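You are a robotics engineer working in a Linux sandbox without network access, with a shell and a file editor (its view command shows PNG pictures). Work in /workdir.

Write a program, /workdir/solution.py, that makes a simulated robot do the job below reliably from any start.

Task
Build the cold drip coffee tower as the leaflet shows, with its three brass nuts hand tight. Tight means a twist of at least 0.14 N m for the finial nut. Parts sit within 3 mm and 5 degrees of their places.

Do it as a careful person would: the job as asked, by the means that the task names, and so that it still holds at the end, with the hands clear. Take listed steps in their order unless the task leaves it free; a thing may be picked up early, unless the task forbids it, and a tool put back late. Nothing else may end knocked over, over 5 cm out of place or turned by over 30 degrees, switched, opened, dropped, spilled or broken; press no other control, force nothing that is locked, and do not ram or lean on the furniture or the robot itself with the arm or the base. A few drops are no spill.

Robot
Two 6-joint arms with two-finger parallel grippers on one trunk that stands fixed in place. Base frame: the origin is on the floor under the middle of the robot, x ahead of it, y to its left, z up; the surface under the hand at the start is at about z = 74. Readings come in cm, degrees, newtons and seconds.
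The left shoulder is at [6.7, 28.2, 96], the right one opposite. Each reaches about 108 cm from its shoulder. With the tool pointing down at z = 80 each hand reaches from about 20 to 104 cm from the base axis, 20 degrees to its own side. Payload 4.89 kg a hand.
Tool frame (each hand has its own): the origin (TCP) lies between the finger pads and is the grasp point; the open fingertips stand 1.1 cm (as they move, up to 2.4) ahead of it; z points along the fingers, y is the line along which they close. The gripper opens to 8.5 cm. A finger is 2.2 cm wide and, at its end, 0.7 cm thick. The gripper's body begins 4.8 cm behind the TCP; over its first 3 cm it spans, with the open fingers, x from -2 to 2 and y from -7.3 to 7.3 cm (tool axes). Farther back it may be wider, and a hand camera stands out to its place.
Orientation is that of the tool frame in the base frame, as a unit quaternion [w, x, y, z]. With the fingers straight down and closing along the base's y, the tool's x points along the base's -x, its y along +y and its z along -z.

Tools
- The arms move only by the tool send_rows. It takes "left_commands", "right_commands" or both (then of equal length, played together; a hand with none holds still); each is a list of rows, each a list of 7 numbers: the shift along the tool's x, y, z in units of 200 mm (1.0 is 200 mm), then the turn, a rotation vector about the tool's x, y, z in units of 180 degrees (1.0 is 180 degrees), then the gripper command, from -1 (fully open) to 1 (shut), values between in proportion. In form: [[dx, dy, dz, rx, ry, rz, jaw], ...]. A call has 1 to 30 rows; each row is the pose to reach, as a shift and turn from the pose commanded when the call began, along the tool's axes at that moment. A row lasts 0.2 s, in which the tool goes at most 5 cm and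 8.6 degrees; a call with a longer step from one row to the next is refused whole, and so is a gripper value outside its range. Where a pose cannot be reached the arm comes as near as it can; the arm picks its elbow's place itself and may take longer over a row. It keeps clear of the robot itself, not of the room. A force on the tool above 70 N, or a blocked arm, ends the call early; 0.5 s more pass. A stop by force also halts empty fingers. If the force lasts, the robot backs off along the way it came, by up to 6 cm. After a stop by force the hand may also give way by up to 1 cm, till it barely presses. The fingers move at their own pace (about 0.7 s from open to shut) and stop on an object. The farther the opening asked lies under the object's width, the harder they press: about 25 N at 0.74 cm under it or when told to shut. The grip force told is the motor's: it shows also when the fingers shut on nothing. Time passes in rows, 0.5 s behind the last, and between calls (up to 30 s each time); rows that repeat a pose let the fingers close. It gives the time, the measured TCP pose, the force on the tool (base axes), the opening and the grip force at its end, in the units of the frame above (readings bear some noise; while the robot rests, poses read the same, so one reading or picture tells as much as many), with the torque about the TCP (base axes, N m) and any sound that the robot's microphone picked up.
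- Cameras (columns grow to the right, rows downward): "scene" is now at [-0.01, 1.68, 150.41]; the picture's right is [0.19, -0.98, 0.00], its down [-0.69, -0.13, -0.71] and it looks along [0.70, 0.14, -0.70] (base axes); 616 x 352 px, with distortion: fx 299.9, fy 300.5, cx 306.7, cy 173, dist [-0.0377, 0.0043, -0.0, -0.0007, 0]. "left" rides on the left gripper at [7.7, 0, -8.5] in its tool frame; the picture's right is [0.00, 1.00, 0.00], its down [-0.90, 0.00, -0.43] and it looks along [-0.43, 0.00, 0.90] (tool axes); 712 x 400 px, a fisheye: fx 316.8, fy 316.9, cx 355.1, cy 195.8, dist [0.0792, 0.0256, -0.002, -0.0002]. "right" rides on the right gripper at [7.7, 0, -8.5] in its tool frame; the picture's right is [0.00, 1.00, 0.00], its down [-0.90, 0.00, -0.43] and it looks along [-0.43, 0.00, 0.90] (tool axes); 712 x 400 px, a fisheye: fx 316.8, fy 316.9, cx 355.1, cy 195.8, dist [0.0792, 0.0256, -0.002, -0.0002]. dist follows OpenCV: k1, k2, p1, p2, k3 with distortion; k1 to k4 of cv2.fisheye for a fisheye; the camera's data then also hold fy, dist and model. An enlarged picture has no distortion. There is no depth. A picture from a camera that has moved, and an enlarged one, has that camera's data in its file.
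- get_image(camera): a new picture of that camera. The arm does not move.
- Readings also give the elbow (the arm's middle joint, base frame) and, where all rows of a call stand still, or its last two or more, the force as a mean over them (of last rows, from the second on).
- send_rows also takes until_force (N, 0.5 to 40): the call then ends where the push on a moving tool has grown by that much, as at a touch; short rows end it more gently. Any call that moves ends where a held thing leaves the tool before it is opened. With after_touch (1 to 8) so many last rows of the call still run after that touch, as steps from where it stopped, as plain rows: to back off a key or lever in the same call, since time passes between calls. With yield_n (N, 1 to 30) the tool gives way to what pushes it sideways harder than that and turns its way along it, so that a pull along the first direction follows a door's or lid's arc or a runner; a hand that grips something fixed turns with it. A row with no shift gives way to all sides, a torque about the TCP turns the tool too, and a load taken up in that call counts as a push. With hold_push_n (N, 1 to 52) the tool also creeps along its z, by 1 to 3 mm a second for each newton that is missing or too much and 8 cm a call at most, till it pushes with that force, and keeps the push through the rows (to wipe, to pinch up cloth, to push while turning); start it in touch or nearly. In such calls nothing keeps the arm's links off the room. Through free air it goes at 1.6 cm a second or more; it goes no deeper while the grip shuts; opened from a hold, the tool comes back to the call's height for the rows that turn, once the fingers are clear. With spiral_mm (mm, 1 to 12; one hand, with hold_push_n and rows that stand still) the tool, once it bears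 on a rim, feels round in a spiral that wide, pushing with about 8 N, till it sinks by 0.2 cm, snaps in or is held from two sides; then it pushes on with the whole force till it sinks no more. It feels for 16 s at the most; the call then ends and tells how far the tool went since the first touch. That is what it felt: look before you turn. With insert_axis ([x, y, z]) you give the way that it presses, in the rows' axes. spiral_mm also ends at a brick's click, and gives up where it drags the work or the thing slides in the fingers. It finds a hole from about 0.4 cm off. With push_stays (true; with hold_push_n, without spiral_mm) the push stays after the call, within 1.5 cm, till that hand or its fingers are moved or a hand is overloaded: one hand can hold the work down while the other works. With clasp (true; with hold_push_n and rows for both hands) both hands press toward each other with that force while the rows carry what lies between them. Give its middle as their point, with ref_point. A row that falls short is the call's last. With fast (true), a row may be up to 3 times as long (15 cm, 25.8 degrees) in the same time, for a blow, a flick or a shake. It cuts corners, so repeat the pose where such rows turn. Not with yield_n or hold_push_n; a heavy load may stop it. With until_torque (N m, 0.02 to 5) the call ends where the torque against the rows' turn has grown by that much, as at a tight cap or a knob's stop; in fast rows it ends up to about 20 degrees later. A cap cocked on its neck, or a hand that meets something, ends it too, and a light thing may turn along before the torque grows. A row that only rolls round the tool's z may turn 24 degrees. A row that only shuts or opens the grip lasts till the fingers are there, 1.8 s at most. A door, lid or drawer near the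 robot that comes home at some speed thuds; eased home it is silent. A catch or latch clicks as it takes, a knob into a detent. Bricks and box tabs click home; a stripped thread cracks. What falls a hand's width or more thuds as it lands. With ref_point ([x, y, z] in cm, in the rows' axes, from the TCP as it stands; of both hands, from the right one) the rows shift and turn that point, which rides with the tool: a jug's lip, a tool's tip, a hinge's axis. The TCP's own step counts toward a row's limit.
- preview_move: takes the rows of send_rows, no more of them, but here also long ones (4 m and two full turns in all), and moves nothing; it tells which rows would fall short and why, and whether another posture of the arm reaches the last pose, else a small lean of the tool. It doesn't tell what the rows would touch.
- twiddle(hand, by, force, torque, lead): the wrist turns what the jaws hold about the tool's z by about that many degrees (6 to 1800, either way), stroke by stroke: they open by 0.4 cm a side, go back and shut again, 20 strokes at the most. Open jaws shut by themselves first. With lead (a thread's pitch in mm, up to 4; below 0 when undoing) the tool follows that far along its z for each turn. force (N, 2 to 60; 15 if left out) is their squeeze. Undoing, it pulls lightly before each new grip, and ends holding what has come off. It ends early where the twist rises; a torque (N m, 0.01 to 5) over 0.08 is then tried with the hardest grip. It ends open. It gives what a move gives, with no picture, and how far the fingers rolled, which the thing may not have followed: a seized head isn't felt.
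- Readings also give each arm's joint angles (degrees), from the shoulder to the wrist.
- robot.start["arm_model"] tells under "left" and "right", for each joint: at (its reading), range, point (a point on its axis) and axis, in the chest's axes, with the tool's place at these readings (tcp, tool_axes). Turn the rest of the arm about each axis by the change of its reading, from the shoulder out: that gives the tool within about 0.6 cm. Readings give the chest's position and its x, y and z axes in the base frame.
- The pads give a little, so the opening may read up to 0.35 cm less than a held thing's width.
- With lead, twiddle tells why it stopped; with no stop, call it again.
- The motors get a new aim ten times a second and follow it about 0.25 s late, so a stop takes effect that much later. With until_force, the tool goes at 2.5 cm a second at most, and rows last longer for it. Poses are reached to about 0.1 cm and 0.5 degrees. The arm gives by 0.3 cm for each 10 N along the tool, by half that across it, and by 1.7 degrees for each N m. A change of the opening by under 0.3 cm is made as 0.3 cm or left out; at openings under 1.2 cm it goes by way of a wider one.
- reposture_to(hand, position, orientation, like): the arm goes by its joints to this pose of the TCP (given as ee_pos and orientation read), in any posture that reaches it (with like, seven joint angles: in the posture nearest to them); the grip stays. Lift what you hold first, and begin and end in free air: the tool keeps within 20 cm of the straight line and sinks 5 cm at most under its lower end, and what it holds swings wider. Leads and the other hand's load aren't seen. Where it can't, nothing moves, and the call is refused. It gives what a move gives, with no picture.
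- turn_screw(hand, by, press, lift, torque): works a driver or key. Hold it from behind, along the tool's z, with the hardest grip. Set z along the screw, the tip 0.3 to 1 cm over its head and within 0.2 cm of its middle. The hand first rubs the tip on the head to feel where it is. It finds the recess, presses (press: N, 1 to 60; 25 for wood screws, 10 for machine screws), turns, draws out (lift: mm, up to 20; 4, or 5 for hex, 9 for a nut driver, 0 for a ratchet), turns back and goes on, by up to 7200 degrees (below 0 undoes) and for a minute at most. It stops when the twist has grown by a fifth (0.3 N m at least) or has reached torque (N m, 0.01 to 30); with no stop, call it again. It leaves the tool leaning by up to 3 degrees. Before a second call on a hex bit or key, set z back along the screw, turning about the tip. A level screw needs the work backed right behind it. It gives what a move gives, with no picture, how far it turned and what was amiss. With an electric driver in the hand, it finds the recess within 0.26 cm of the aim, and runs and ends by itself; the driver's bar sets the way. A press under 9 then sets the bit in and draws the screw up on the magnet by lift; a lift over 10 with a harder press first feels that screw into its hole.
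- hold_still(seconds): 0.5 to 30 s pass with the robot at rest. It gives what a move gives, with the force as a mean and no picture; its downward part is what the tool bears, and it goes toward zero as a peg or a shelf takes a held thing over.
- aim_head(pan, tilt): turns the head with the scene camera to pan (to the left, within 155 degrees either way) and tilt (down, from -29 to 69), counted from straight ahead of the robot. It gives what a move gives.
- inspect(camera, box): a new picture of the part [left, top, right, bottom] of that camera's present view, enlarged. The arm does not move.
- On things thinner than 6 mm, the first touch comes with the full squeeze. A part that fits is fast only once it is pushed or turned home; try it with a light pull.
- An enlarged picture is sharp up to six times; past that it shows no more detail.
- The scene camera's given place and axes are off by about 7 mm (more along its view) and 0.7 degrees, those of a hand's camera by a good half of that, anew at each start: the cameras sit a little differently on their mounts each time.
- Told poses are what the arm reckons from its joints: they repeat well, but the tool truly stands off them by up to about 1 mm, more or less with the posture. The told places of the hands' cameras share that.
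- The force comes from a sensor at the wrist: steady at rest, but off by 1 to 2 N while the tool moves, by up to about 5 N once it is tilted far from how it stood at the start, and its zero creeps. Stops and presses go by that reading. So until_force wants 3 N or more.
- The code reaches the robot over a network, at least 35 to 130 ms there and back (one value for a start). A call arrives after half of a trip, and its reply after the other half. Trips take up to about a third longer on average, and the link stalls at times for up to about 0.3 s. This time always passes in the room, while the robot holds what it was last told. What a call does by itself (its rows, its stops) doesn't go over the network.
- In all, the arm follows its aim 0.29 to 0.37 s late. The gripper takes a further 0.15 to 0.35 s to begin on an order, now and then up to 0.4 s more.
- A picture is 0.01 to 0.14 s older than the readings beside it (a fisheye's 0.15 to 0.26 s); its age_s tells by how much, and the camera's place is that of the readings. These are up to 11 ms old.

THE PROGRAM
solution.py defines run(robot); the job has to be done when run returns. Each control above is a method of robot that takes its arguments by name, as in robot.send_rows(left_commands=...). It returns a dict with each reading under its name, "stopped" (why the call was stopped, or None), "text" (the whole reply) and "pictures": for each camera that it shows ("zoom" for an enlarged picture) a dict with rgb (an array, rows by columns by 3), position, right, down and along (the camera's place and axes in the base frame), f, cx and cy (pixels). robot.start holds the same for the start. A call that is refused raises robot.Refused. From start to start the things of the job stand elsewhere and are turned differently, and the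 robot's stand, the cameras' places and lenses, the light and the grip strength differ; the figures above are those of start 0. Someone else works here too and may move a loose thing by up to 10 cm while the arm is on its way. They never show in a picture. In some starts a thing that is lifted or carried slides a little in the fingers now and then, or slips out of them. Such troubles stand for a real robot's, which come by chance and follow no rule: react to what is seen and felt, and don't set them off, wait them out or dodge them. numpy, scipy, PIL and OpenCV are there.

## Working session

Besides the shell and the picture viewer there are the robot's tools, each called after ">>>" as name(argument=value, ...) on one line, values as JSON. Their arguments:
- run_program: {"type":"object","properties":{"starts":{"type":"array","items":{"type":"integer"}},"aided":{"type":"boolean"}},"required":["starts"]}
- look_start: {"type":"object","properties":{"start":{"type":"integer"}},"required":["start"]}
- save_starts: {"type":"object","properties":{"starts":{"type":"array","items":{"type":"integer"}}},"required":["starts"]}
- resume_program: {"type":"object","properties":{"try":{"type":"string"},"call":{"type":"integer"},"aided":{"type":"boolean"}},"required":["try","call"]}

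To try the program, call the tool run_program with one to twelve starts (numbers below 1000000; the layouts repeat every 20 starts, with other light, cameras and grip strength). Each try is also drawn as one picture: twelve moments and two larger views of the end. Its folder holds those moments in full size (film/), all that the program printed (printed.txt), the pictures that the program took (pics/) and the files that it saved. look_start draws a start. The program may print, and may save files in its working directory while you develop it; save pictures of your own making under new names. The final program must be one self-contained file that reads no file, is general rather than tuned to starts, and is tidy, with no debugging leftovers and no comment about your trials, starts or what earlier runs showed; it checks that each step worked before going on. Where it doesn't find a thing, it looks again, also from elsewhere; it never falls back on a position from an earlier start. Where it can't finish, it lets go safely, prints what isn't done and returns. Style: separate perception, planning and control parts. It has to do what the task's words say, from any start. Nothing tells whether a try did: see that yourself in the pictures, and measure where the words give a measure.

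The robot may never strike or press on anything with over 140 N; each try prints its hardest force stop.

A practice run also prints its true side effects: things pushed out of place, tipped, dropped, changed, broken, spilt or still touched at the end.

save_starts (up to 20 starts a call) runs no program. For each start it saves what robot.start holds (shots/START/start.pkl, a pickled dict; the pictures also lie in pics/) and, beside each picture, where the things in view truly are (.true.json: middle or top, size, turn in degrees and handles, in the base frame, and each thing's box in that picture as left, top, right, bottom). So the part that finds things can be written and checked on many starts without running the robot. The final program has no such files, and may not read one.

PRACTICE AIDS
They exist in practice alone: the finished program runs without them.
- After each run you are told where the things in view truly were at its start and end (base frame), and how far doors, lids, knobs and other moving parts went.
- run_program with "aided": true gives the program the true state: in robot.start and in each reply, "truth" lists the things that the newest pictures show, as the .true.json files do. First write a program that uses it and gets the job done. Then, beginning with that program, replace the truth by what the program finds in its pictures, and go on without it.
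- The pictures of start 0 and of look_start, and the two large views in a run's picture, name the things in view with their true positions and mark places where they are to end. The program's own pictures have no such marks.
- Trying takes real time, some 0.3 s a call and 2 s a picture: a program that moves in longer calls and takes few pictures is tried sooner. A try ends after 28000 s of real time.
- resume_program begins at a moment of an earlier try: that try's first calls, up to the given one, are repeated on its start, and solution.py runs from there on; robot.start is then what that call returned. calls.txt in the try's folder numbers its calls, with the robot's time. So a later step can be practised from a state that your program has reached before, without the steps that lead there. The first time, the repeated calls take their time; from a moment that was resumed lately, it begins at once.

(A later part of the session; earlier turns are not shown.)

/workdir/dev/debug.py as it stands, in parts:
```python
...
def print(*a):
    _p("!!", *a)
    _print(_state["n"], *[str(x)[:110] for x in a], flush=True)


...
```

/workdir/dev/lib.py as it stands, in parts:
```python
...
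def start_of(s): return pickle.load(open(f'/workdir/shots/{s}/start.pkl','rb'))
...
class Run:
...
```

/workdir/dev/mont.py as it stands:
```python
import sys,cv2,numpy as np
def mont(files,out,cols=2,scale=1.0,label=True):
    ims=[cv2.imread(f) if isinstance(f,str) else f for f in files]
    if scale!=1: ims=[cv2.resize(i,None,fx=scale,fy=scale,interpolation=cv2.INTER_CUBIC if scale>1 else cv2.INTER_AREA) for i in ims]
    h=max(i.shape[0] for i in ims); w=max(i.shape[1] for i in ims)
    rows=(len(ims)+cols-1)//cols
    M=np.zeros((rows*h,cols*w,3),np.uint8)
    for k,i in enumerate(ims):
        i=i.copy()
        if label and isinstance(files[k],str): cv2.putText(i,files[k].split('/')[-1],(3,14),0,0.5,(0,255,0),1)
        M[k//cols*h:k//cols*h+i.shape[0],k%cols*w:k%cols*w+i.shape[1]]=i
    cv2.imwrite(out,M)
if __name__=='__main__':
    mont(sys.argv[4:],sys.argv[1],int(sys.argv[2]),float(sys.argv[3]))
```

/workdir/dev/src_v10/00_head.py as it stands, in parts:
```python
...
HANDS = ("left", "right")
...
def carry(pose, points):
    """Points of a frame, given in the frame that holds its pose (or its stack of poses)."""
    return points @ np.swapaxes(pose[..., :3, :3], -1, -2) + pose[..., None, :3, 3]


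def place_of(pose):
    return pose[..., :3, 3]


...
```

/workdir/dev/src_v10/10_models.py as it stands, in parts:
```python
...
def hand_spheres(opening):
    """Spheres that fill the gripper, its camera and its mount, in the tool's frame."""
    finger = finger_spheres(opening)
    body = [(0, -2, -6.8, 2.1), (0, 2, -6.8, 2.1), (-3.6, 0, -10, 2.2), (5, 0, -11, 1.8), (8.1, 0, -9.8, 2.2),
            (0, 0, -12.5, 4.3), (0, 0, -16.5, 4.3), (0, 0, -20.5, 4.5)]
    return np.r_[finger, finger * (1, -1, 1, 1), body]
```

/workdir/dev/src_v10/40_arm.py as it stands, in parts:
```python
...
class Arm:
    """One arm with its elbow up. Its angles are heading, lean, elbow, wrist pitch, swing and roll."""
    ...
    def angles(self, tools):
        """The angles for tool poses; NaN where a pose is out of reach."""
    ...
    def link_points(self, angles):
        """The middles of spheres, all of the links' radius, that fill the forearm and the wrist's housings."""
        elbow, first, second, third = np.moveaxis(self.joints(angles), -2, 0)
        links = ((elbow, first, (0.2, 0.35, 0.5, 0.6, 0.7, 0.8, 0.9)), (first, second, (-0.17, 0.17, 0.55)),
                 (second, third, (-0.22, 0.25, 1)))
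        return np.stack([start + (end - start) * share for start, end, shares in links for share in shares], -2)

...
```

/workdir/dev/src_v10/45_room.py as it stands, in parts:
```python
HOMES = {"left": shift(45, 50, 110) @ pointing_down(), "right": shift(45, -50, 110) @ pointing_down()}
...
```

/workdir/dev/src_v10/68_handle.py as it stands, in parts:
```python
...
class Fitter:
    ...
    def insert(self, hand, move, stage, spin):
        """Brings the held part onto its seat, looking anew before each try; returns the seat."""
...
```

```bash
cd /workdir; cat dev/debug.py; cat dev/lib.py; grep -h "out of reach" runs/0[2-5]*/debug.txt | sed -e 's/[0-9.-]\+/N/g' | cut -c1-260 | sort | uniq -c | sort -rn | head -20
```

```text
# ---- development hooks
import pickle as _pk, time as _time, traceback as _tb, base64 as _b64, zlib as _zl
np.set_printoptions(suppress=True, precision=2, linewidth=200)
_LOG = []
_state = {"n": 0, "t": 0, "t0": _time.process_time()}
_print = print
_sv = step_values
_RESUME = None


def _p(*a):
    with open("debug.txt", "a") as f: _print(*a, file=f)


def print(*a):
    _p("!!", *a)
    _print(_state["n"], *[str(x)[:110] for x in a], flush=True)


def _wrap(owner, name, after=None, before=None):
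    inner = getattr(owner, name) if not isinstance(owner, dict) else owner[name]

    def outer(*a, **k):
        if before: before(*a, **k)
        r = inner(*a, **k)
        if after: after(r, *a, **k)
        return r
    if isinstance(owner, dict): owner[name] = outer
    else: setattr(owner, name, outer)


class _Spy:
    def __init__(s, robot):
        s.r, s.start, s.Refused = robot, robot.start, robot.Refused

    def __getattr__(s, name):
        def call(**k):
            r = getattr(s.r, name)(**k)
            _state["n"] += 1
            if r.get("truth"): _state["truth"] = r["truth"]
            _state["t"] = r.get("time_s", _state.get("t"))
            if r.get("stopped") and "as was asked" not in r["stopped"]: _p("   STOP", _state["n"], name, r["stopped"])
            extra = [l for l in r["text"].split("\n") if not l.startswith(("left_", "right_", "time_s", "chest", "head pan", "stopped", "truth", "left joints", "right joints"))]
            if extra and name != "inspect": _p("   TEXT", _state["n"], " | ".join(extra)[:330])
            return r
        return call


def _zoomed(view, hand, box):
    view.n = _state["n"]
    _LOG.append(dict(what="view", n=view.n, hand=hand.name, tool=view.tool, width=hand.width, mount=hand.mount,
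                     told=view.told, truth=_state.pop("truth", None)))


def _things(me=None):
    return [(t.kind, t.pose, t.built_in, t is me) for t in _state["b"].room.things]


def _stood(r, view, thing, within, screens=()):
    if _state.get("tumbling"): return
    d = _sv(r.pose @ inverse(thing.pose))
    _LOG.append(dict(what="standing", n=view.n, kind=thing.kind, prior=thing.pose, pose=r.pose, score=r.score, within=within,
                     built=thing.built_in, things=_things(thing)))
    _p(f"   see#{view.n} {thing.kind}{'*' * thing.built_in} at {place_of(r.pose)} moved {place_of(r.pose - thing.pose)} rot {d[3:]} score {r.score:.2f}")


def _tumbled(r, view, thing, screens):
    _state["tumbling"] = False
    _LOG.append(dict(what="tumbled", n=view.n, kind=thing.kind, prior=thing.pose, pose=r.pose, score=r.score, things=_things(thing)))
    _p(f"   tumbled#{view.n} at {r.middle} tilt {tilt_of(r.pose):.0f} score {r.score:.2f}")


def _held(r, view, kind, grip):
    d = _sv(inverse(view.tool) @ r.pose @ inverse(grip))
    _LOG.append(dict(what="held", n=view.n, kind=kind, prior=view.tool @ grip, pose=r.pose, score=r.score))
    _p(f"   held#{view.n} {kind} slip {d} score {r.score:.2f}")


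def _mounted(r, views, foot, *a):
    _LOG.append(dict(what="mount", ns=[v.n for v in views], prior=foot.pose, mount=r[0], pose=r[1].pose))
    _p(f"   mount {[v.n for v in views]} {_sv(shift(*-CAMERA_PLACE) @ r[0] @ shift(*CAMERA_PLACE))} foot {place_of(r[1].pose)} {yaw_of(r[1].pose):.2f} score {r[1].score:.2f}")


def _strayed(r, views, kind, known, table, area, perches):
    _LOG.append(dict(what="strayed", ns=[v.n for v in views], kind=kind, area=area, things=_things(), poses=[t.pose for t in r], perches=perches))
    _p(f"   strayed {kind} {[v.n for v in views]} cpu={_time.process_time() - _state['t0']:.0f}", [f"at {t.middle} tilt {tilt_of(t.pose):.0f}{'~' * t.leans} score {t.score:.2f}" for t in r[:3]])


def _felt(r, hand, goal, stride):
    _p(f"   feel#{_state['n']} {'touch' if r else 'free'} off {place_of(hand.tool - goal)} F {hand.reading('contact_force')} T {hand.reading('ft_torque')}")


def _gripped(r, hand, opening):
    if hand.reading('grasp_force') > 3 or opening < hand.width - 0.2: _p(f"   grip {opening:.2f} -> {hand.width:.2f} {hand.reading('grasp_force'):.0f}N F {hand.reading('contact_force')}")


def _moving(b, move, stage=None):
    _p(f"[{_state['n']} t={_state['t']:.0f} cpu={_time.process_time() - _state['t0']:.0f}] {'FIT' if stage else 'PARK'} {move.thing.kind} {move.hand} pitch {move.grasp.pitch} from {place_of(move.thing.pose)} to {place_of(move.seat)}")


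def _followed(r, hand, legs, stride=4.0):
    d = _sv(inverse(legs[-1][-1]) @ hand.tool)
    if hand.move and stride > 3: _p(f"   carry#{_state['n']} t={_state['t']}", " ".join(str(place_of(leg[-1]).round()) for leg in legs))
    if np.abs(d[:3]).max() > 0.4 or np.abs(d[3:]).max() > 1.0: _p(f"   follow#{_state['n']} miss {d}")


def _save(job):
    if any(h.move for h in job.hands): return
    th = job.room.things
    table = {k: v for k, v in vars(job.room.table).items() if k in ("top", "clutter")}
    _LOG.append(dict(what="state", n=_state["n"], blob=_zl.compress(_pk.dumps(dict(
        things=[(t.kind, t.pose, t.score, t.built_in, t.tight) for t in th], back=job.room.back, table=table,
        stage_of={th.index(t): LEAFLET.index(s) for t, s in job.stage_of.items()}, lost=[th.index(t) for t in job.lost],
        hands={h.name: (None, h.opening, h.mount, h.camera, {k: (v if k != "rgb" else v.shape) for k, v in h.lens.items()}) for h in job.hands},
        bases={k: a.base for k, a in job.room.arms.items()})))))


def _restore(job, blob):
    s = _pk.loads(_zl.decompress(blob))
    th = job.room.things = [Thing(*t, *([t[3]] if len(t) == 4 else [])) for t in s["things"]]
    job.room.back = s["back"]
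    tm = job.room.table = TableMap.__new__(TableMap)
    vars(tm).update(s["table"])
    tm.points = place_of(pose_grid(*(np.arange(a, b, tm.CELL) for a, b in zip(*WORK_AREA)), TABLE_Z))
    tm.inside, tm.from_clutter = tm.distances(tm.top == 0), tm.distances(tm.clutter)
    job.stage_of = {th[i]: LEAFLET[k] for i, k in s["stage_of"].items()}
    job.lost = [th[i] for i in s["lost"]]
    for h in job.hands:
        _, h.opening, h.mount, h.camera, h.lens = s["hands"][h.name]
        h.lens["rgb"] = np.zeros(h.lens["rgb"], np.uint8)
        job.room.arms[h.name].base = s["bases"][h.name]


_G = globals()
_wrap(Hand, "zoom", _zoomed)
_wrap(Hand, "feel", _felt)
_wrap(Hand, "grip", _gripped)
_wrap(Hand, "follow", _followed)
_wrap(Hand, "twist", lambda r, h, *a: _p(f"   twist#{_state['n']} {r} at {place_of(h.tool)} tilt {180 - tilt_of(h.tool):.1f} w {h.width}"))
_wrap(Fitter, "stroke", lambda r, f, h, nut, play: _p(f"   stroke#{_state['n']} {f.runs[nut]:.0f} {r} at {place_of(h.tool)} F {h.reading('contact_force')} T {h.reading('ft_torque')}"))
_wrap(Fitter, "peck", lambda r, f, h, seat, *a: _p(f"   peck {r:.2f} at {place_of(h.move.thing.pose)}"))
_wrap(_G, "tumbled", _tumbled, before=lambda *a: _state.update(tumbling=True))
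_wrap(Fitter, "lower", lambda r, f, h, seat, *a: _p(f"   proud {r:.2f} side {(h.move.thing.pose - seat)[:2, 3]}"))
_wrap(Fitter, "tighten", before=lambda f, nut: _p(f"[{_state['n']} t={_state['t']:.0f}] TIGHTEN {place_of(nut.pose)}"))
_wrap(Scout, "find_again", before=lambda b, t, *a: _p(f"   search {t.kind} from {place_of(t.pose)}"))
_wrap(_G, "standing", _stood)
_wrap(_G, "strayed", _strayed)
_wrap(_G, "in_the_fingers", _held)
_wrap(_G, "camera_mount", _mounted)
_wrap(Fitter, "fit", before=_moving)
_wrap(Fitter, "park", before=_moving)
_wrap(Fitter, "draw", before=lambda b, move, leg: _p(f"[{_state['n']}] TOW from {place_of(leg[0])} to {place_of(leg[-1])}"))
_wrap(Job, "__init__", lambda r, b, robot: _state.update(b=b))
_wrap(Job, "advance", before=_save)
_wrap(Scout, "take_stock", lambda r, b: _p("stock", " ".join(f"{t.kind[:6]}{place_of(t.pose)[:2].round()}{t.score:.2f}" for t in b.room.things if "column" not in t.kind)))
_run = run


def run(robot):
    if _RESUME:
        n, start, blob = _pk.loads(_b64.b64decode(_RESUME))
        _state["n"] = n
        for k, v in start.items(): robot.start.setdefault(k, v)
        for h in HANDS: robot.start.setdefault("pictures", {}).setdefault(h, start["pictures"][h])
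        Scout.take_stock = lambda s: _restore(_state["b"], blob)
    try:
        _run(_Spy(robot))
    except Exception:
        _tb.print_exc()
    finally:
        _pk.dump(_LOG, open("log.pkl", "wb"))


_wrap(Scout, "skew_of", lambda r, s, c: _p(f"   skew {r:.1f}"))
_wrap(Fitter, "slacken", lambda r, f, h, nut: _p(f"   slackened F {h.reading('contact_force')} T {h.reading('ft_torque')}"))
import glob,pickle,sys,time,json
sys.path.insert(0,'/workdir/dev')
from mont import mont
for f in sorted(glob.glob('/workdir/dev/src/*.py')): exec(compile(open(f).read(),f,'exec'))
np.set_printoptions(suppress=True,precision=3,linewidth=200)
def load(run): return pickle.load(open(glob.glob(f'/workdir/runs/{run}*/log.pkl')[0],'rb'))
def tool_of(r,h):
    w,x,y,z=r[h+'_orientation']; T=shift(*r[h+'_ee_pos']); T[:3,:3]=Rotation.from_quat([x,y,z,w]).as_matrix(); return T
def view_of(p,mount=np.eye(4)):
    v=View(p,tool_of(p['pose'],p['hand']),p['pose'][p['hand']+'_width'],mount); v.hand=p['hand']; v.raw=p; v.rgb=p['rgb']; return v
def overlay(v,shape,pose,screens=NO_SCREENS,im=None,col=(0,255,0),gain=True,r=3):
    if im is None:
        im=v.rgb[:,:,::-1].copy()
        if gain: im=(255*(im/np.percentile(im,99)).clip(0,1)**0.7).astype(np.uint8)
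    e=seen_edges(shape.at(pose),v.eye,screens)
    for a,b in v.pixels(e[:,:3]):
        if abs(a)<5000 and abs(b)<5000: cv2.circle(im,(int(round(a*4)),int(round(b*4))),r,col,-1,cv2.LINE_AA,2)
    return im
def survey_log(s): return pickle.load(open(glob.glob(f'/workdir/runs/01[23]_start{s}/log.pkl')[0],'rb'))
def start_of(s): return pickle.load(open(f'/workdir/shots/{s}/start.pkl','rb'))
NAMES={'tower foot':'foot','tower shelf':'shelf','carafe funnel':'funnel','amber grounds barrel':'barrel','drip spreader':'spreader','drip valve':'valve'}
def truth_of(s):
    return [dict(t,name=NAMES.get(t['name'],t['name'])) for t in json.load(open(f'/workdir/shots/{s}/pics/000_scene.true.json'))['things']]
def plan_view(views,k=5,z=74.5):
    X,Y=np.meshgrid(np.arange(120,52,-1/k),np.arange(84,-62,-1/k),indexing='ij')
    P=np.stack([X,Y,np.full_like(X,z)],-1); out=np.zeros(X.shape+(3,),np.uint8); best=np.full(X.shape,1e9)
    for v in views:
        px=v.pixels(P); d=np.abs(Y-v.eye[1]); d[sample(v.clear,px)<0.5]=1e9
        im=(255*(v.rgb/np.percentile(v.rgb.reshape(-1,3),75,axis=0)*0.7).clip(0,1)).astype(np.uint8)
        w=cv2.remap(im,px.astype(np.float32),None,cv2.INTER_AREA); m=d<best; out[m]=w[m]; best[m]=d[m]
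    return out[:,:,::-1].copy()
def true_pose(t):
    c=t['centre']; P=shift(c[0],c[1],t['foot_top_z'][0])@turn(z=t['yaw'])
    if t['name']=='foot': P=P@inverse(FOOT_MIDDLE)
    if t['name']=='shelf': P=shift(c[0],c[1],c[2]-0.6)@turn(z=t['yaw'])@inverse(SHELF_MIDDLE)
    return P
class Run:
    def __init__(s,run,start):
        s.dir=f'/workdir/runs/{run:03d}_start{start}'; s.log=pickle.load(open(s.dir+'/log.pkl','rb'))
        s.meta={e['n']:e for e in s.log if e['what']=='view'}
        s.files=dict(zip(s.meta,sorted((f[:-4] for f in glob.glob(s.dir+'/pics/*_zoom.png')),key=lambda f:int(f.split('/')[-1].split('_')[0]))[-len(s.meta):]))
    def view(s,n):
        e=s.meta[n]; f=s.files[n]; p=json.load(open(f+'.json')); p['rgb']=cv2.imread(f+'.png')[:,:,::-1].copy()
        assert np.allclose(p['position'],e['told'][:3,3],atol=0.02)
        v=View(p,e['tool'],e['width'],e['mount']); v.rgb=p['rgb']; v.hand=e['hand']; v.n=n; v.truth=e.get('truth'); return v
    def fits(s,what,kind=None): return [e for e in s.log if e['what']==what and kind in (None,e.get('kind'))]
def crop(im,v,pts,size=400,pad=1.25):
    p=v.pixels(pts); c=(p.min(0)+p.max(0))/2; h=(p.max(0)-p.min(0)).max()/2*pad; k=size/(2*h)
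    return cv2.warpAffine(im,np.array([[k,0,size/2-k*c[0]],[0,k,size/2-k*c[1]]]),(size,size),flags=cv2.INTER_CUBIC)
def plain(v): return overlay(v,Shape(),np.eye(4)) if False else (255*(v.rgb[:,:,::-1]/np.percentile(v.rgb,99)).clip(0,1)**0.7).astype(np.uint8)
def stock_views(R,which=None):
    mounts={R.meta[n]['hand']:R.meta[n]['mount'] for n in R.meta}
    first=min(e['n'] for e in R.log if e['what']=='state')
    vs=[R.view(n) for n in R.meta if n<=first and abs(R.meta[n]['told'][2,3]-116)<0.3 and abs(R.meta[n]['told'][0,3]-83)<0.3]
    for v in vs: v.remount(mounts[v.hand])
    return vs
import zlib
def room_at(R,n=None):
    """the planner's room from the last saved state at or before call n"""
    e=[e for e in R.log if e['what']=='state' and (n is None or e['n']<=n)][-1]; s=pickle.loads(zlib.decompress(e['blob']))
    room=Room({h:Arm(start_of(0),h) for h in HANDS}); room.things=[Thing(*t) for t in s['things']]; room.back=s['back']
    tm=room.table=TableMap.__new__(TableMap); vars(tm).update(s['table'])
    tm.points=place_of(pose_grid(*(np.arange(a,b,tm.CELL) for a,b in zip(*WORK_AREA)),TABLE_Z))
    tm.inside,tm.from_clutter=tm.distances(tm.top==0),tm.distances(tm.clutter)
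    for h in HANDS: room.arms[h].base=s['bases'][h]
    done=[LEAFLET[k] for i,k in s['stage_of'].items() if room.things[i].built_in]
    return room,[x for x in LEAFLET if x not in done]

_next_move=next_move
def next_move(room,stages):
    m,st=_next_move(room,stages)
    if m is None: raise Setback('no way '+stages[0].kind,room.of_kind(stages[0].kind)[0])
    return m,st
     17    TEXT N right hand out of reach, approached as far as the arm can: row N (row N: the arm would meet the other arm; short by N cm and N degrees)
      5    TEXT N left hand out of reach, approached as far as the arm can: row N (row N: the arm would meet the other arm; short by N cm and N degrees)
      1    TEXT N right hand out of reach, approached as far as the arm can: row N (row N: the arm would meet the robot's body; short by N cm and N degrees)
```

```bash
cd /workdir; sed -n 1,20p runs/054_start94/debug.txt | cut -c1-250; sed -n 22,50p runs/054_start94/calls.txt | cut -c1-200; cat > /tmp/a.py <<'E'
import sys; sys.path.insert(0,'/workdir/dev')
from lib import *
R=Run(54,94)
arms={h:Arm(start_of(0),h) for h in HANDS}
for n,e in R.meta.items():
    if n<58: print(n,e['hand'],place_of(e['tool']),arms[e['hand']].angles(e['tool']))
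E
python /tmp/a.py; ls runs/054_start94 | head -20; sed -n 300,310p runs/042_start69/debug.txt | cut -c1-250
```

```text
   TEXT 30 right hand out of reach, approached as far as the arm can: row 27 (row 27: the arm would meet the other arm; short by 2.6 cm and 0.0 degrees)
   follow#31 miss [ 3.63  0.09  3.64 -0.12 -0.26  0.2 ]
   TEXT 33 right hand out of reach, approached as far as the arm can: row 1 (row 1: the arm would meet the other arm; short by 0.5 cm and 2.0 degrees)
   follow#34 miss [-19.67  20.53  23.03  71.71 -10.65  96.68]
   mount [24, 27, 29, 32, 35] [-0.01 -0.38 -0.39  0.01 -0.05  0.11] foot [77.44 20.02 74.02] -90.61 score 0.67
   TEXT 36 right hand out of reach, approached as far as the arm can: row 1 (row 1: the arm would meet the other arm; short by 1.0 cm and 1.0 degrees)
   TEXT 37 right hand out of reach, approached as far as the arm can: row 1 (row 1: the arm would meet the other arm; short by 2.5 cm and 0.0 degrees)
   follow#37 miss [-11.85  81.32  16.83  11.66 -44.26  28.55]
   TEXT 38 left hand out of reach, approached as far as the arm can: row 1 (row 1: the arm would meet the other arm; short by 1.0 cm and 0.0 degrees)
   follow#38 miss [ 40.7   29.83  -7.62  -0.09 -11.77  -0.24]
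   TEXT 40 right hand out of reach, approached as far as the arm can: row 1 (row 1: the arm would meet the other arm; short by 1.0 cm and 1.0 degrees)
   TEXT 41 right hand out of reach, approached as far as the arm can: row 1 (row 1: the arm would meet the other arm; short by 2.5 cm and 0.0 degrees)
   follow#41 miss [-11.85  81.32  16.82  11.66 -44.26  28.55]
   TEXT 42 left hand out of reach, approached as far as the arm can: row 1 (row 1: the arm would meet the other arm; short by 0.9 cm and 0.0 degrees)
   follow#43 miss [-47.27  -9.89  -8.74  10.44   3.27 144.52]
   TEXT 45 right hand out of reach, approached as far as the arm can: row 2 (row 2: the arm would meet the other arm; short by 1.8 cm and 1.0 degrees)
   TEXT 46 right hand out of reach, approached as far as the arm can: row 1 (row 1: the arm would meet the other arm; short by 2.5 cm and 0.0 degrees)
   follow#46 miss [-12.67  80.47  16.85  12.6  -43.63  28.17]
   TEXT 47 left hand out of reach, approached as far as the arm can: row 1 (row 1: the arm would meet the other arm; short by 1.0 cm and 0.0 degrees)
   follow#47 miss [ -0.4  -33.87 -27.21 -37.24  33.7  -89.67]
22 45.5 s inspect
23 62.3 s send_rows
24 62.4 s inspect
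25 69.2 s send_rows
26 70.9 s send_rows
27 71.0 s inspect
28 76.4 s send_rows
29 76.5 s inspect
30 82.7 s send_rows
31 83.7 s send_rows
32 83.7 s inspect
33 84.8 s send_rows
34 85.7 s send_rows
35 85.8 s inspect
36 87.4 s send_rows
37 88.4 s send_rows
38 89.4 s send_rows
39 89.5 s inspect
40 90.5 s send_rows
41 91.5 s send_rows
42 92.5 s send_rows
43 94.4 s send_rows
44 94.4 s inspect
45 95.7 s send_rows
46 96.7 s send_rows
47 97.7 s send_rows
48 97.7 s inspect
49 104.6 s send_rows
50 107.0 s send_rows
4 left [ 82.95  52.3  106.11] [  13.861   39.057   50.576   -2.909   11.657 -104.077]
8 left [ 83.03  47.74 106.06] [ 17.827  40.311  46.832   3.734 -11.422  71.718]
11 left [ 82.98  27.81 106.09] [  3.114  39.764  48.499   0.671 -11.991  86.734]
15 right [ 83.02  -5.78 106.1 ] [  12.754   51.946   27.674   -2.728   11.874 -103.038]
18 right [ 83.02 -25.73 106.15] [ -1.519  40.288  47.631   0.163  11.848 -88.383]
22 right [ 82.97 -32.3  106.08] [  0.963  41.552  45.486   0.456 -11.762  88.909]
24 right [71.58 19.36 93.91] [ 36.568  58.365  35.228  -9.795  -7.459 144.187]
27 right [70.24 19.35 93.52] [ 39.705  51.273  55.753 -22.214 -17.291 -36.286]
29 right [77.34  7.26 90.65] [ 14.43   50.106  67.033 -13.73   43.259  70.016]
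32 right [56.85 31.32 93.17] [ 57.709  67.629  25.917  -2.477 -45.209 -86.829]
35 right [56.85 31.33 93.18] [ 57.713  67.655  25.849  -2.473 -45.209 -86.834]
39 left [ 44.98  49.85 110.02] [ 30.83  -15.79  109.699   0.139   0.216 -30.6  ]
44 left [ 43.57  51.   110.22] [ 33.797 -17.789 110.848  -0.137  -0.217 -28.638]
48 left [ 43.57  51.01 110.22] [ 33.81  -17.785 110.846  -0.137  -0.217 -28.651]
52 left [56.88 31.9  98.33] [ 19.029  -2.365 139.011 -33.353 -31.968 -38.947]
55 left [ 72.41  22.91 108.09] [ -2.935  19.638  79.381 -10.693  -5.554 153.259]
calls.txt
debug.txt
film
film.png
log.pkl
pics
printed.txt
solution.py
   see#605 studded column at [83.61 54.38 75.97] moved [ 0.29  0.73 -0.01] rot [-0.   -0.07  2.4 ] score 0.25
   see#609 studded column at [83.55 53.16 76.  ] moved [ 0.23 -0.5   0.01] rot [-0.52  0.15  2.79] score 0.23
   see#613 studded column at [83.6  52.44 75.71] moved [ 0.1  -1.49 -0.  ] rot [-0.12 -0.    7.14] score 0.20
   see#617 studded column at [83.45 53.72 75.7 ] moved [-0.06 -0.21 -0.01] rot [-0.12  0.03  7.14] score 0.18
   see#621 studded column at [81.56 54.22 76.2 ] moved [-0.16  0.4  -0.  ] rot [-0.  -0.  -0.2] score 0.34
   see#625 studded column at [81.57 53.61 76.2 ] moved [-0.15 -0.2   0.  ] rot [ 0.   -0.   -0.16] score 0.38
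   TEXT 634 right hand out of reach, approached as far as the arm can: row 20 (row 20: the arm would meet the other arm; short by 0.4 cm and 1.0 degrees)
   follow#634 miss [ -5.89  -4.01   5.92  -8.27  15.03 -27.25]
   strayed studded column [593, 597, 601, 630, 633, 636] cpu=318 ['at [84.61 53.93 75.15] tilt 89~ score 0.24', 'at [86.94 53.26 76.2 ] tilt 90 score 0.22', 'at [84.48 53.26 76.2 ] tilt 90 score 0.21']
   see#641 studded column at [79.23 54.43 75.01] moved [0.82 0.45 0.01] rot [-0.01  0.06  0.3 ] score 0.31
   see#645 studded column at [78.81 53.77 74.99] moved [ 0.4  -0.21 -0.01] rot [-0.05 -0.02  0.16] score 0.24
```

```bash
cd /workdir; grep -n "def hand_spheres" -A16 dev/src/*.py; cat > /tmp/a.py <<'E'
import sys; sys.path.insert(0,'/workdir/dev')
from lib import *
arms={h:Arm(start_of(0),h) for h in HANDS}
def body(h,tool,op=8.5):
    a=arms[h]; l=a.link_points(a.angles(tool)); s=hand_spheres(op)
    return np.r_[np.c_[l,np.full(len(l),Arm.RADIUS)],np.c_[carry(tool,s[:,:3]),s[:,3]]]
for run,st,ns in ((54,94,[24,27,29,32]),(29,34,None),(40,60,None),(47,80,None),(42,69,[630,633,636])):
    R=Run(run,st)
    for n,e in R.meta.items():
        if (ns and n in ns) or (not ns and 23<n<36):
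            h=e['hand']; o=HANDS[h=='left']
            A,B=body(h,e['tool']),body(o,HOMES[o])
            d=np.linalg.norm(A[:,None,:3]-B[None,:,:3],axis=-1)-A[:,None,3]-B[None,:,3]
            i,j=np.unravel_index(d.argmin(),d.shape)
            print(run,st,n,h,place_of(e['tool']),arms[h].angles(e['tool']).round(),'min %.1f'%d.min(),i,j,'links only %.1f'%d[:,4:13:2].min())
print(body('left',HOMES['left']))
E
python /tmp/a.py; cat dev/src/70_job.py
```

```text
dev/src/10_models.py:181:def hand_spheres(opening):
dev/src/10_models.py-182-    """Spheres that fill the gripper, its camera and its mount, in the tool's frame."""
dev/src/10_models.py-183-    finger = finger_spheres(opening)
dev/src/10_models.py-184-    body = [(0, -2, -6.8, 2.1), (0, 2, -6.8, 2.1), (-3.6, 0, -10, 2.2), (5, 0, -11, 1.8), (8.1, 0, -9.8, 2.2),
dev/src/10_models.py-185-            (0, 0, -12.5, 4.3), (0, 0, -16.5, 4.3), (0, 0, -20.5, 4.5)]
dev/src/10_models.py-186-    return np.r_[finger, finger * (1, -1, 1, 1), body]
54 94 24 right [71.58 19.36 93.91] [ 37.  58.  35. -10.  -7. 144.] min 25.5 12 41 links only 29.5
54 94 27 right [70.24 19.35 93.52] [ 40.  51.  56. -22. -17. -36.] min 21.2 12 39 links only 27.4
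54 94 29 right [77.34  7.26 90.65] [ 14.  50.  67. -14.  43.  70.] min 48.5 16 31 links only 58.7
54 94 32 right [56.85 31.32 93.17] [ 58.  68.  26.  -2. -45. -87.] min -0.8 12 39 links only 14.0
29 34 24 right [72.19 19.61 93.94] [ 36.  60.  32.  -9.  -7. 144.] min 25.7 12 41 links only 29.6
29 34 27 right [70.58 19.6  93.54] [ 40.  52.  54. -22. -18. -37.] min 21.0 12 39 links only 27.3
29 34 29 right [77.83  7.56 90.63] [ 15.  51.  66. -14.  43.  70.] min 48.5 16 31 links only 58.7
29 34 32 right [57.13 31.44 93.23] [ 58.  68.  25.  -3. -45. -86.] min -1.0 12 39 links only 13.9
29 34 35 right [57.13 31.44 93.24] [ 58.  68.  25.  -3. -45. -86.] min -1.0 12 39 links only 13.9
40 60 24 right [75.96 18.28 93.89] [ 34.  66.  21. -10.  -7. 146.] min 28.7 11 40 links only 32.8
40 60 27 right [74.53 18.25 93.55] [ 37.  55.  49. -23. -17. -34.] min 24.3 12 39 links only 29.9
40 60 29 right [81.75  6.23 90.74] [ 13.  55.  57. -12.  44.  72.] min 51.7 16 31 links only 61.6
40 60 32 right [61.14 30.17 91.5 ] [ 55.  71.  23.  -5. -45. -83.] min 0.2 12 31 links only 16.6
40 60 35 right [ 81.6    2.02 104.45] [14. 49. 40. -8. 27. 74.] min 50.8 24 39 links only 55.3
47 80 24 right [75.66 17.53 94.  ] [ 34.  63.  26. -10.  -7. 147.] min 29.1 11 40 links only 33.1
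47 80 27 right [74.17 17.49 93.54] [ 37.  53.  52. -23. -17. -33.] min 24.7 12 39 links only 30.3
47 80 29 right [81.4   5.52 90.68] [ 13.  54.  59. -12.  44.  73.] min 52.0 16 31 links only 61.9
47 80 32 right [60.9  29.38 92.44] [ 55.  68.  27.  -6. -44. -83.] min 0.5 12 39 links only 16.0
47 80 35 right [ 81.32   1.39 104.38] [14. 48. 41. -7. 27. 74.] min 51.2 24 39 links only 55.7
42 69 630 right [ 54.7   36.89 100.82] [ 53.  53.  43. -26. -10. -21.] min 4.2 27 31 links only 8.8
42 69 633 right [ 67.73  29.54 100.75] [ 35.  59.  28. -17.  22.  51.] min 22.3 24 31 links only 29.5
42 69 636 right [53.92 40.36 95.2 ] [ 57.  66.  25. -20. -21. -24.] min -0.9 12 41 links only 8.7
[[  2.772  40.052 136.365   5.7  ]
 [  7.792  43.087 135.959   5.7  ]
 [ 12.812  46.121 135.553   5.7  ]
 [ 16.159  48.144 135.282   5.7  ]
 [ 19.506  50.167 135.012   5.7  ]
 [ 22.853  52.19  134.741   5.7  ]
 [ 26.2    54.213 134.471   5.7  ]
 [ 28.374  58.175 134.2     5.7  ]
 [ 30.719  54.296 134.2     5.7  ]
 [ 33.339  49.961 134.2     5.7  ]
 [ 34.559  43.689 134.2     5.7  ]
 [ 38.581  46.12  134.2     5.7  ]
 [ 45.     50.    134.2     5.7  ]
 [ 45.72   54.63  109.28    0.38 ]
 [ 45.     54.63  109.28    0.38 ]
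 [ 44.28   54.63  109.28    0.38 ]
 [ 45.5    54.95  110.1     0.72 ]
 [ 45.5    54.95  110.8     0.72 ]
 [ 45.5    54.95  111.5     0.72 ]
 [ 45.5    54.95  112.2     0.72 ]
 [ 44.5    54.95  110.1     0.72 ]
 [ 44.5    54.95  110.8     0.72 ]
 [ 44.5    54.95  111.5     0.72 ]
 [ 44.5    54.95  112.2     0.72 ]
 [ 45.     55.85  114.1     1.6  ]
 [ 45.     55.633 115.333   1.733]
 [ 45.     55.417 116.567   1.867]
 [ 45.     55.2   117.8     2.   ]
 [ 45.72   45.37  109.28    0.38 ]
 [ 45.     45.37  109.28    0.38 ]
 [ 44.28   45.37  109.28    0.38 ]
 [ 45.5    45.05  110.1     0.72 ]
 [ 45.5    45.05  110.8     0.72 ]
 [ 45.5    45.05  111.5     0.72 ]
 [ 45.5    45.05  112.2     0.72 ]
 [ 44.5    45.05  110.1     0.72 ]
 [ 44.5    45.05  110.8     0.72 ]
 [ 44.5    45.05  111.5     0.72 ]
 [ 44.5    45.05  112.2     0.72 ]
 [ 45.     44.15  114.1     1.6  ]
 [ 45.     44.367 115.333   1.733]
 [ 45.     44.583 116.567   1.867]
 [ 45.     44.8   117.8     2.   ]
 [ 45.     48.    116.8     2.1  ]
 [ 45.     52.    116.8     2.1  ]
 [ 48.6    50.    120.      2.2  ]
 [ 40.     50.    121.      1.8  ]
 [ 36.9    50.    119.8     2.2  ]
 [ 45.     50.    122.5     4.3  ]
 [ 45.     50.    126.5     4.3  ]
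 [ 45.     50.    130.5     4.5  ]]


# ======================================================================================
# The job
# ======================================================================================

MOST_REPEATS = 6


class Job:
    """Works through the leaflet, and plans anew after each setback."""

    def __init__(self, robot):
        self.room = Room({name: Arm(robot.start, name) for name in HANDS})
        self.hands = Hands(robot, self.room)
        self.scout = Scout(self.hands, self.room)
        self.fitter = Fitter(self.hands, self.scout, self.room)
        self.stage_of, self.lost = {}, []

    @property
    def stages(self):
        """The stages that are left."""
        done = [stage for thing, stage in self.stage_of.items()
                if thing.built_in and (thing.tight or thing.kind != "nut")]
        return [stage for stage in LEAFLET if stage not in done]

    def shed(self):
        """Stands whatever is held on the table."""
        for hand in self.hands:
            if hand.move:
                self.fitter.set_down(hand, shedding_move(self.room, hand.move))

    def seek(self, thing):
        if thing.kind == "foot" and self.stages == LEAFLET:
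            thing.built_in = False
        if thing.built_in:
            if not self.scout.confirm_from_elsewhere(thing, 2.0):
                raise Mishap(f"the tower's {thing.kind} can't be found")
            return
        self.scout.find_again(thing, perches_under(self.room, self.stages, thing))
        stage = stud_under(self.room, self.stages, thing)
        if stage:
            # A nut that has dropped squarely onto its stud stays there: a pull on it would lift its column.
            thing.pose, thing.leans, thing.built_in = seat_of(self.room, stage), False, True
            self.stage_of[thing] = stage

    def site_foot(self):
        """One step toward having the foot where the arms reach the tower's top."""
        tow = plan_tow(self.room, self.room.foot)
        if tow is None:
            self.room.foot.built_in = True
            return
        if tow.in_the_way:
            move = first_of(freeing_move(self.room, part, keep_off=tow.path) for part in tow.in_the_way)
        else:
            move = drawing_move(self.room, tow.post, tow.leg)
        if move is None:
            raise Mishap("no arm can draw the foot nearer")
        if tow.in_the_way:
            self.fitter.park(move)
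        else:
            self.fitter.draw(move, tow.leg)

    def work_on_stage(self):
        """Fits the next part, or makes that possible."""
        move, stage = next_move(self.room, self.stages)
        if stage:
            self.stage_of[move.thing] = stage
            self.fitter.fit(move, stage)
        elif move:
            self.fitter.park(move)
        else:
            part = self.room.of_kind(self.stages[0].kind)[0]
            shunt = shunting_move(self.room, part)
            if shunt:
                self.fitter.draw(*shunt)
            raise Setback(f"no arm found a way to fit the {part.kind}", part)

    def advance(self):
        self.shed()
        slack = [nut for nut in self.room.of_kind("nut", built_in=True) if not nut.tight]
        if self.lost:
            self.seek(self.lost[0])
            del self.lost[0]
        elif not self.room.foot.built_in:
            self.site_foot()
        elif slack:
            self.fitter.tighten(slack[0])
        else:
            self.work_on_stage()

    def build(self):
        self.scout.take_stock()
        setbacks = Counter()
        while self.stages:
            try:
                self.advance()
            except Setback as setback:
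                print("Setback:", setback)
                setbacks[str(setback)] += 1
                if setbacks[str(setback)] > MOST_REPEATS:
                    raise Mishap("the same setback comes again and again") from setback
                if setback.thing and setback.thing not in self.lost:
                    self.lost.append(setback.thing)

    def leave(self):
        """Lets go of everything and takes the hands clear."""
        self.shed()
        for hand in self.hands:
            if hand.opening < hand.width - 0.3:
                hand.grip(hand.width + RELEASE_OPENING)
            self.hands.send_home(hand)


def run(robot):
    job = Job(robot)
    for part in (job.build, job.leave):
        try:
            part()
        except (Mishap, Setback, robot.Refused) as trouble:
            print("Stopped:", trouble)
    if job.stages:
        print("Not done:", ", ".join(stage.kind for stage in job.stages))
    else:
        print("The tower stands, with its three nuts tight.")
```

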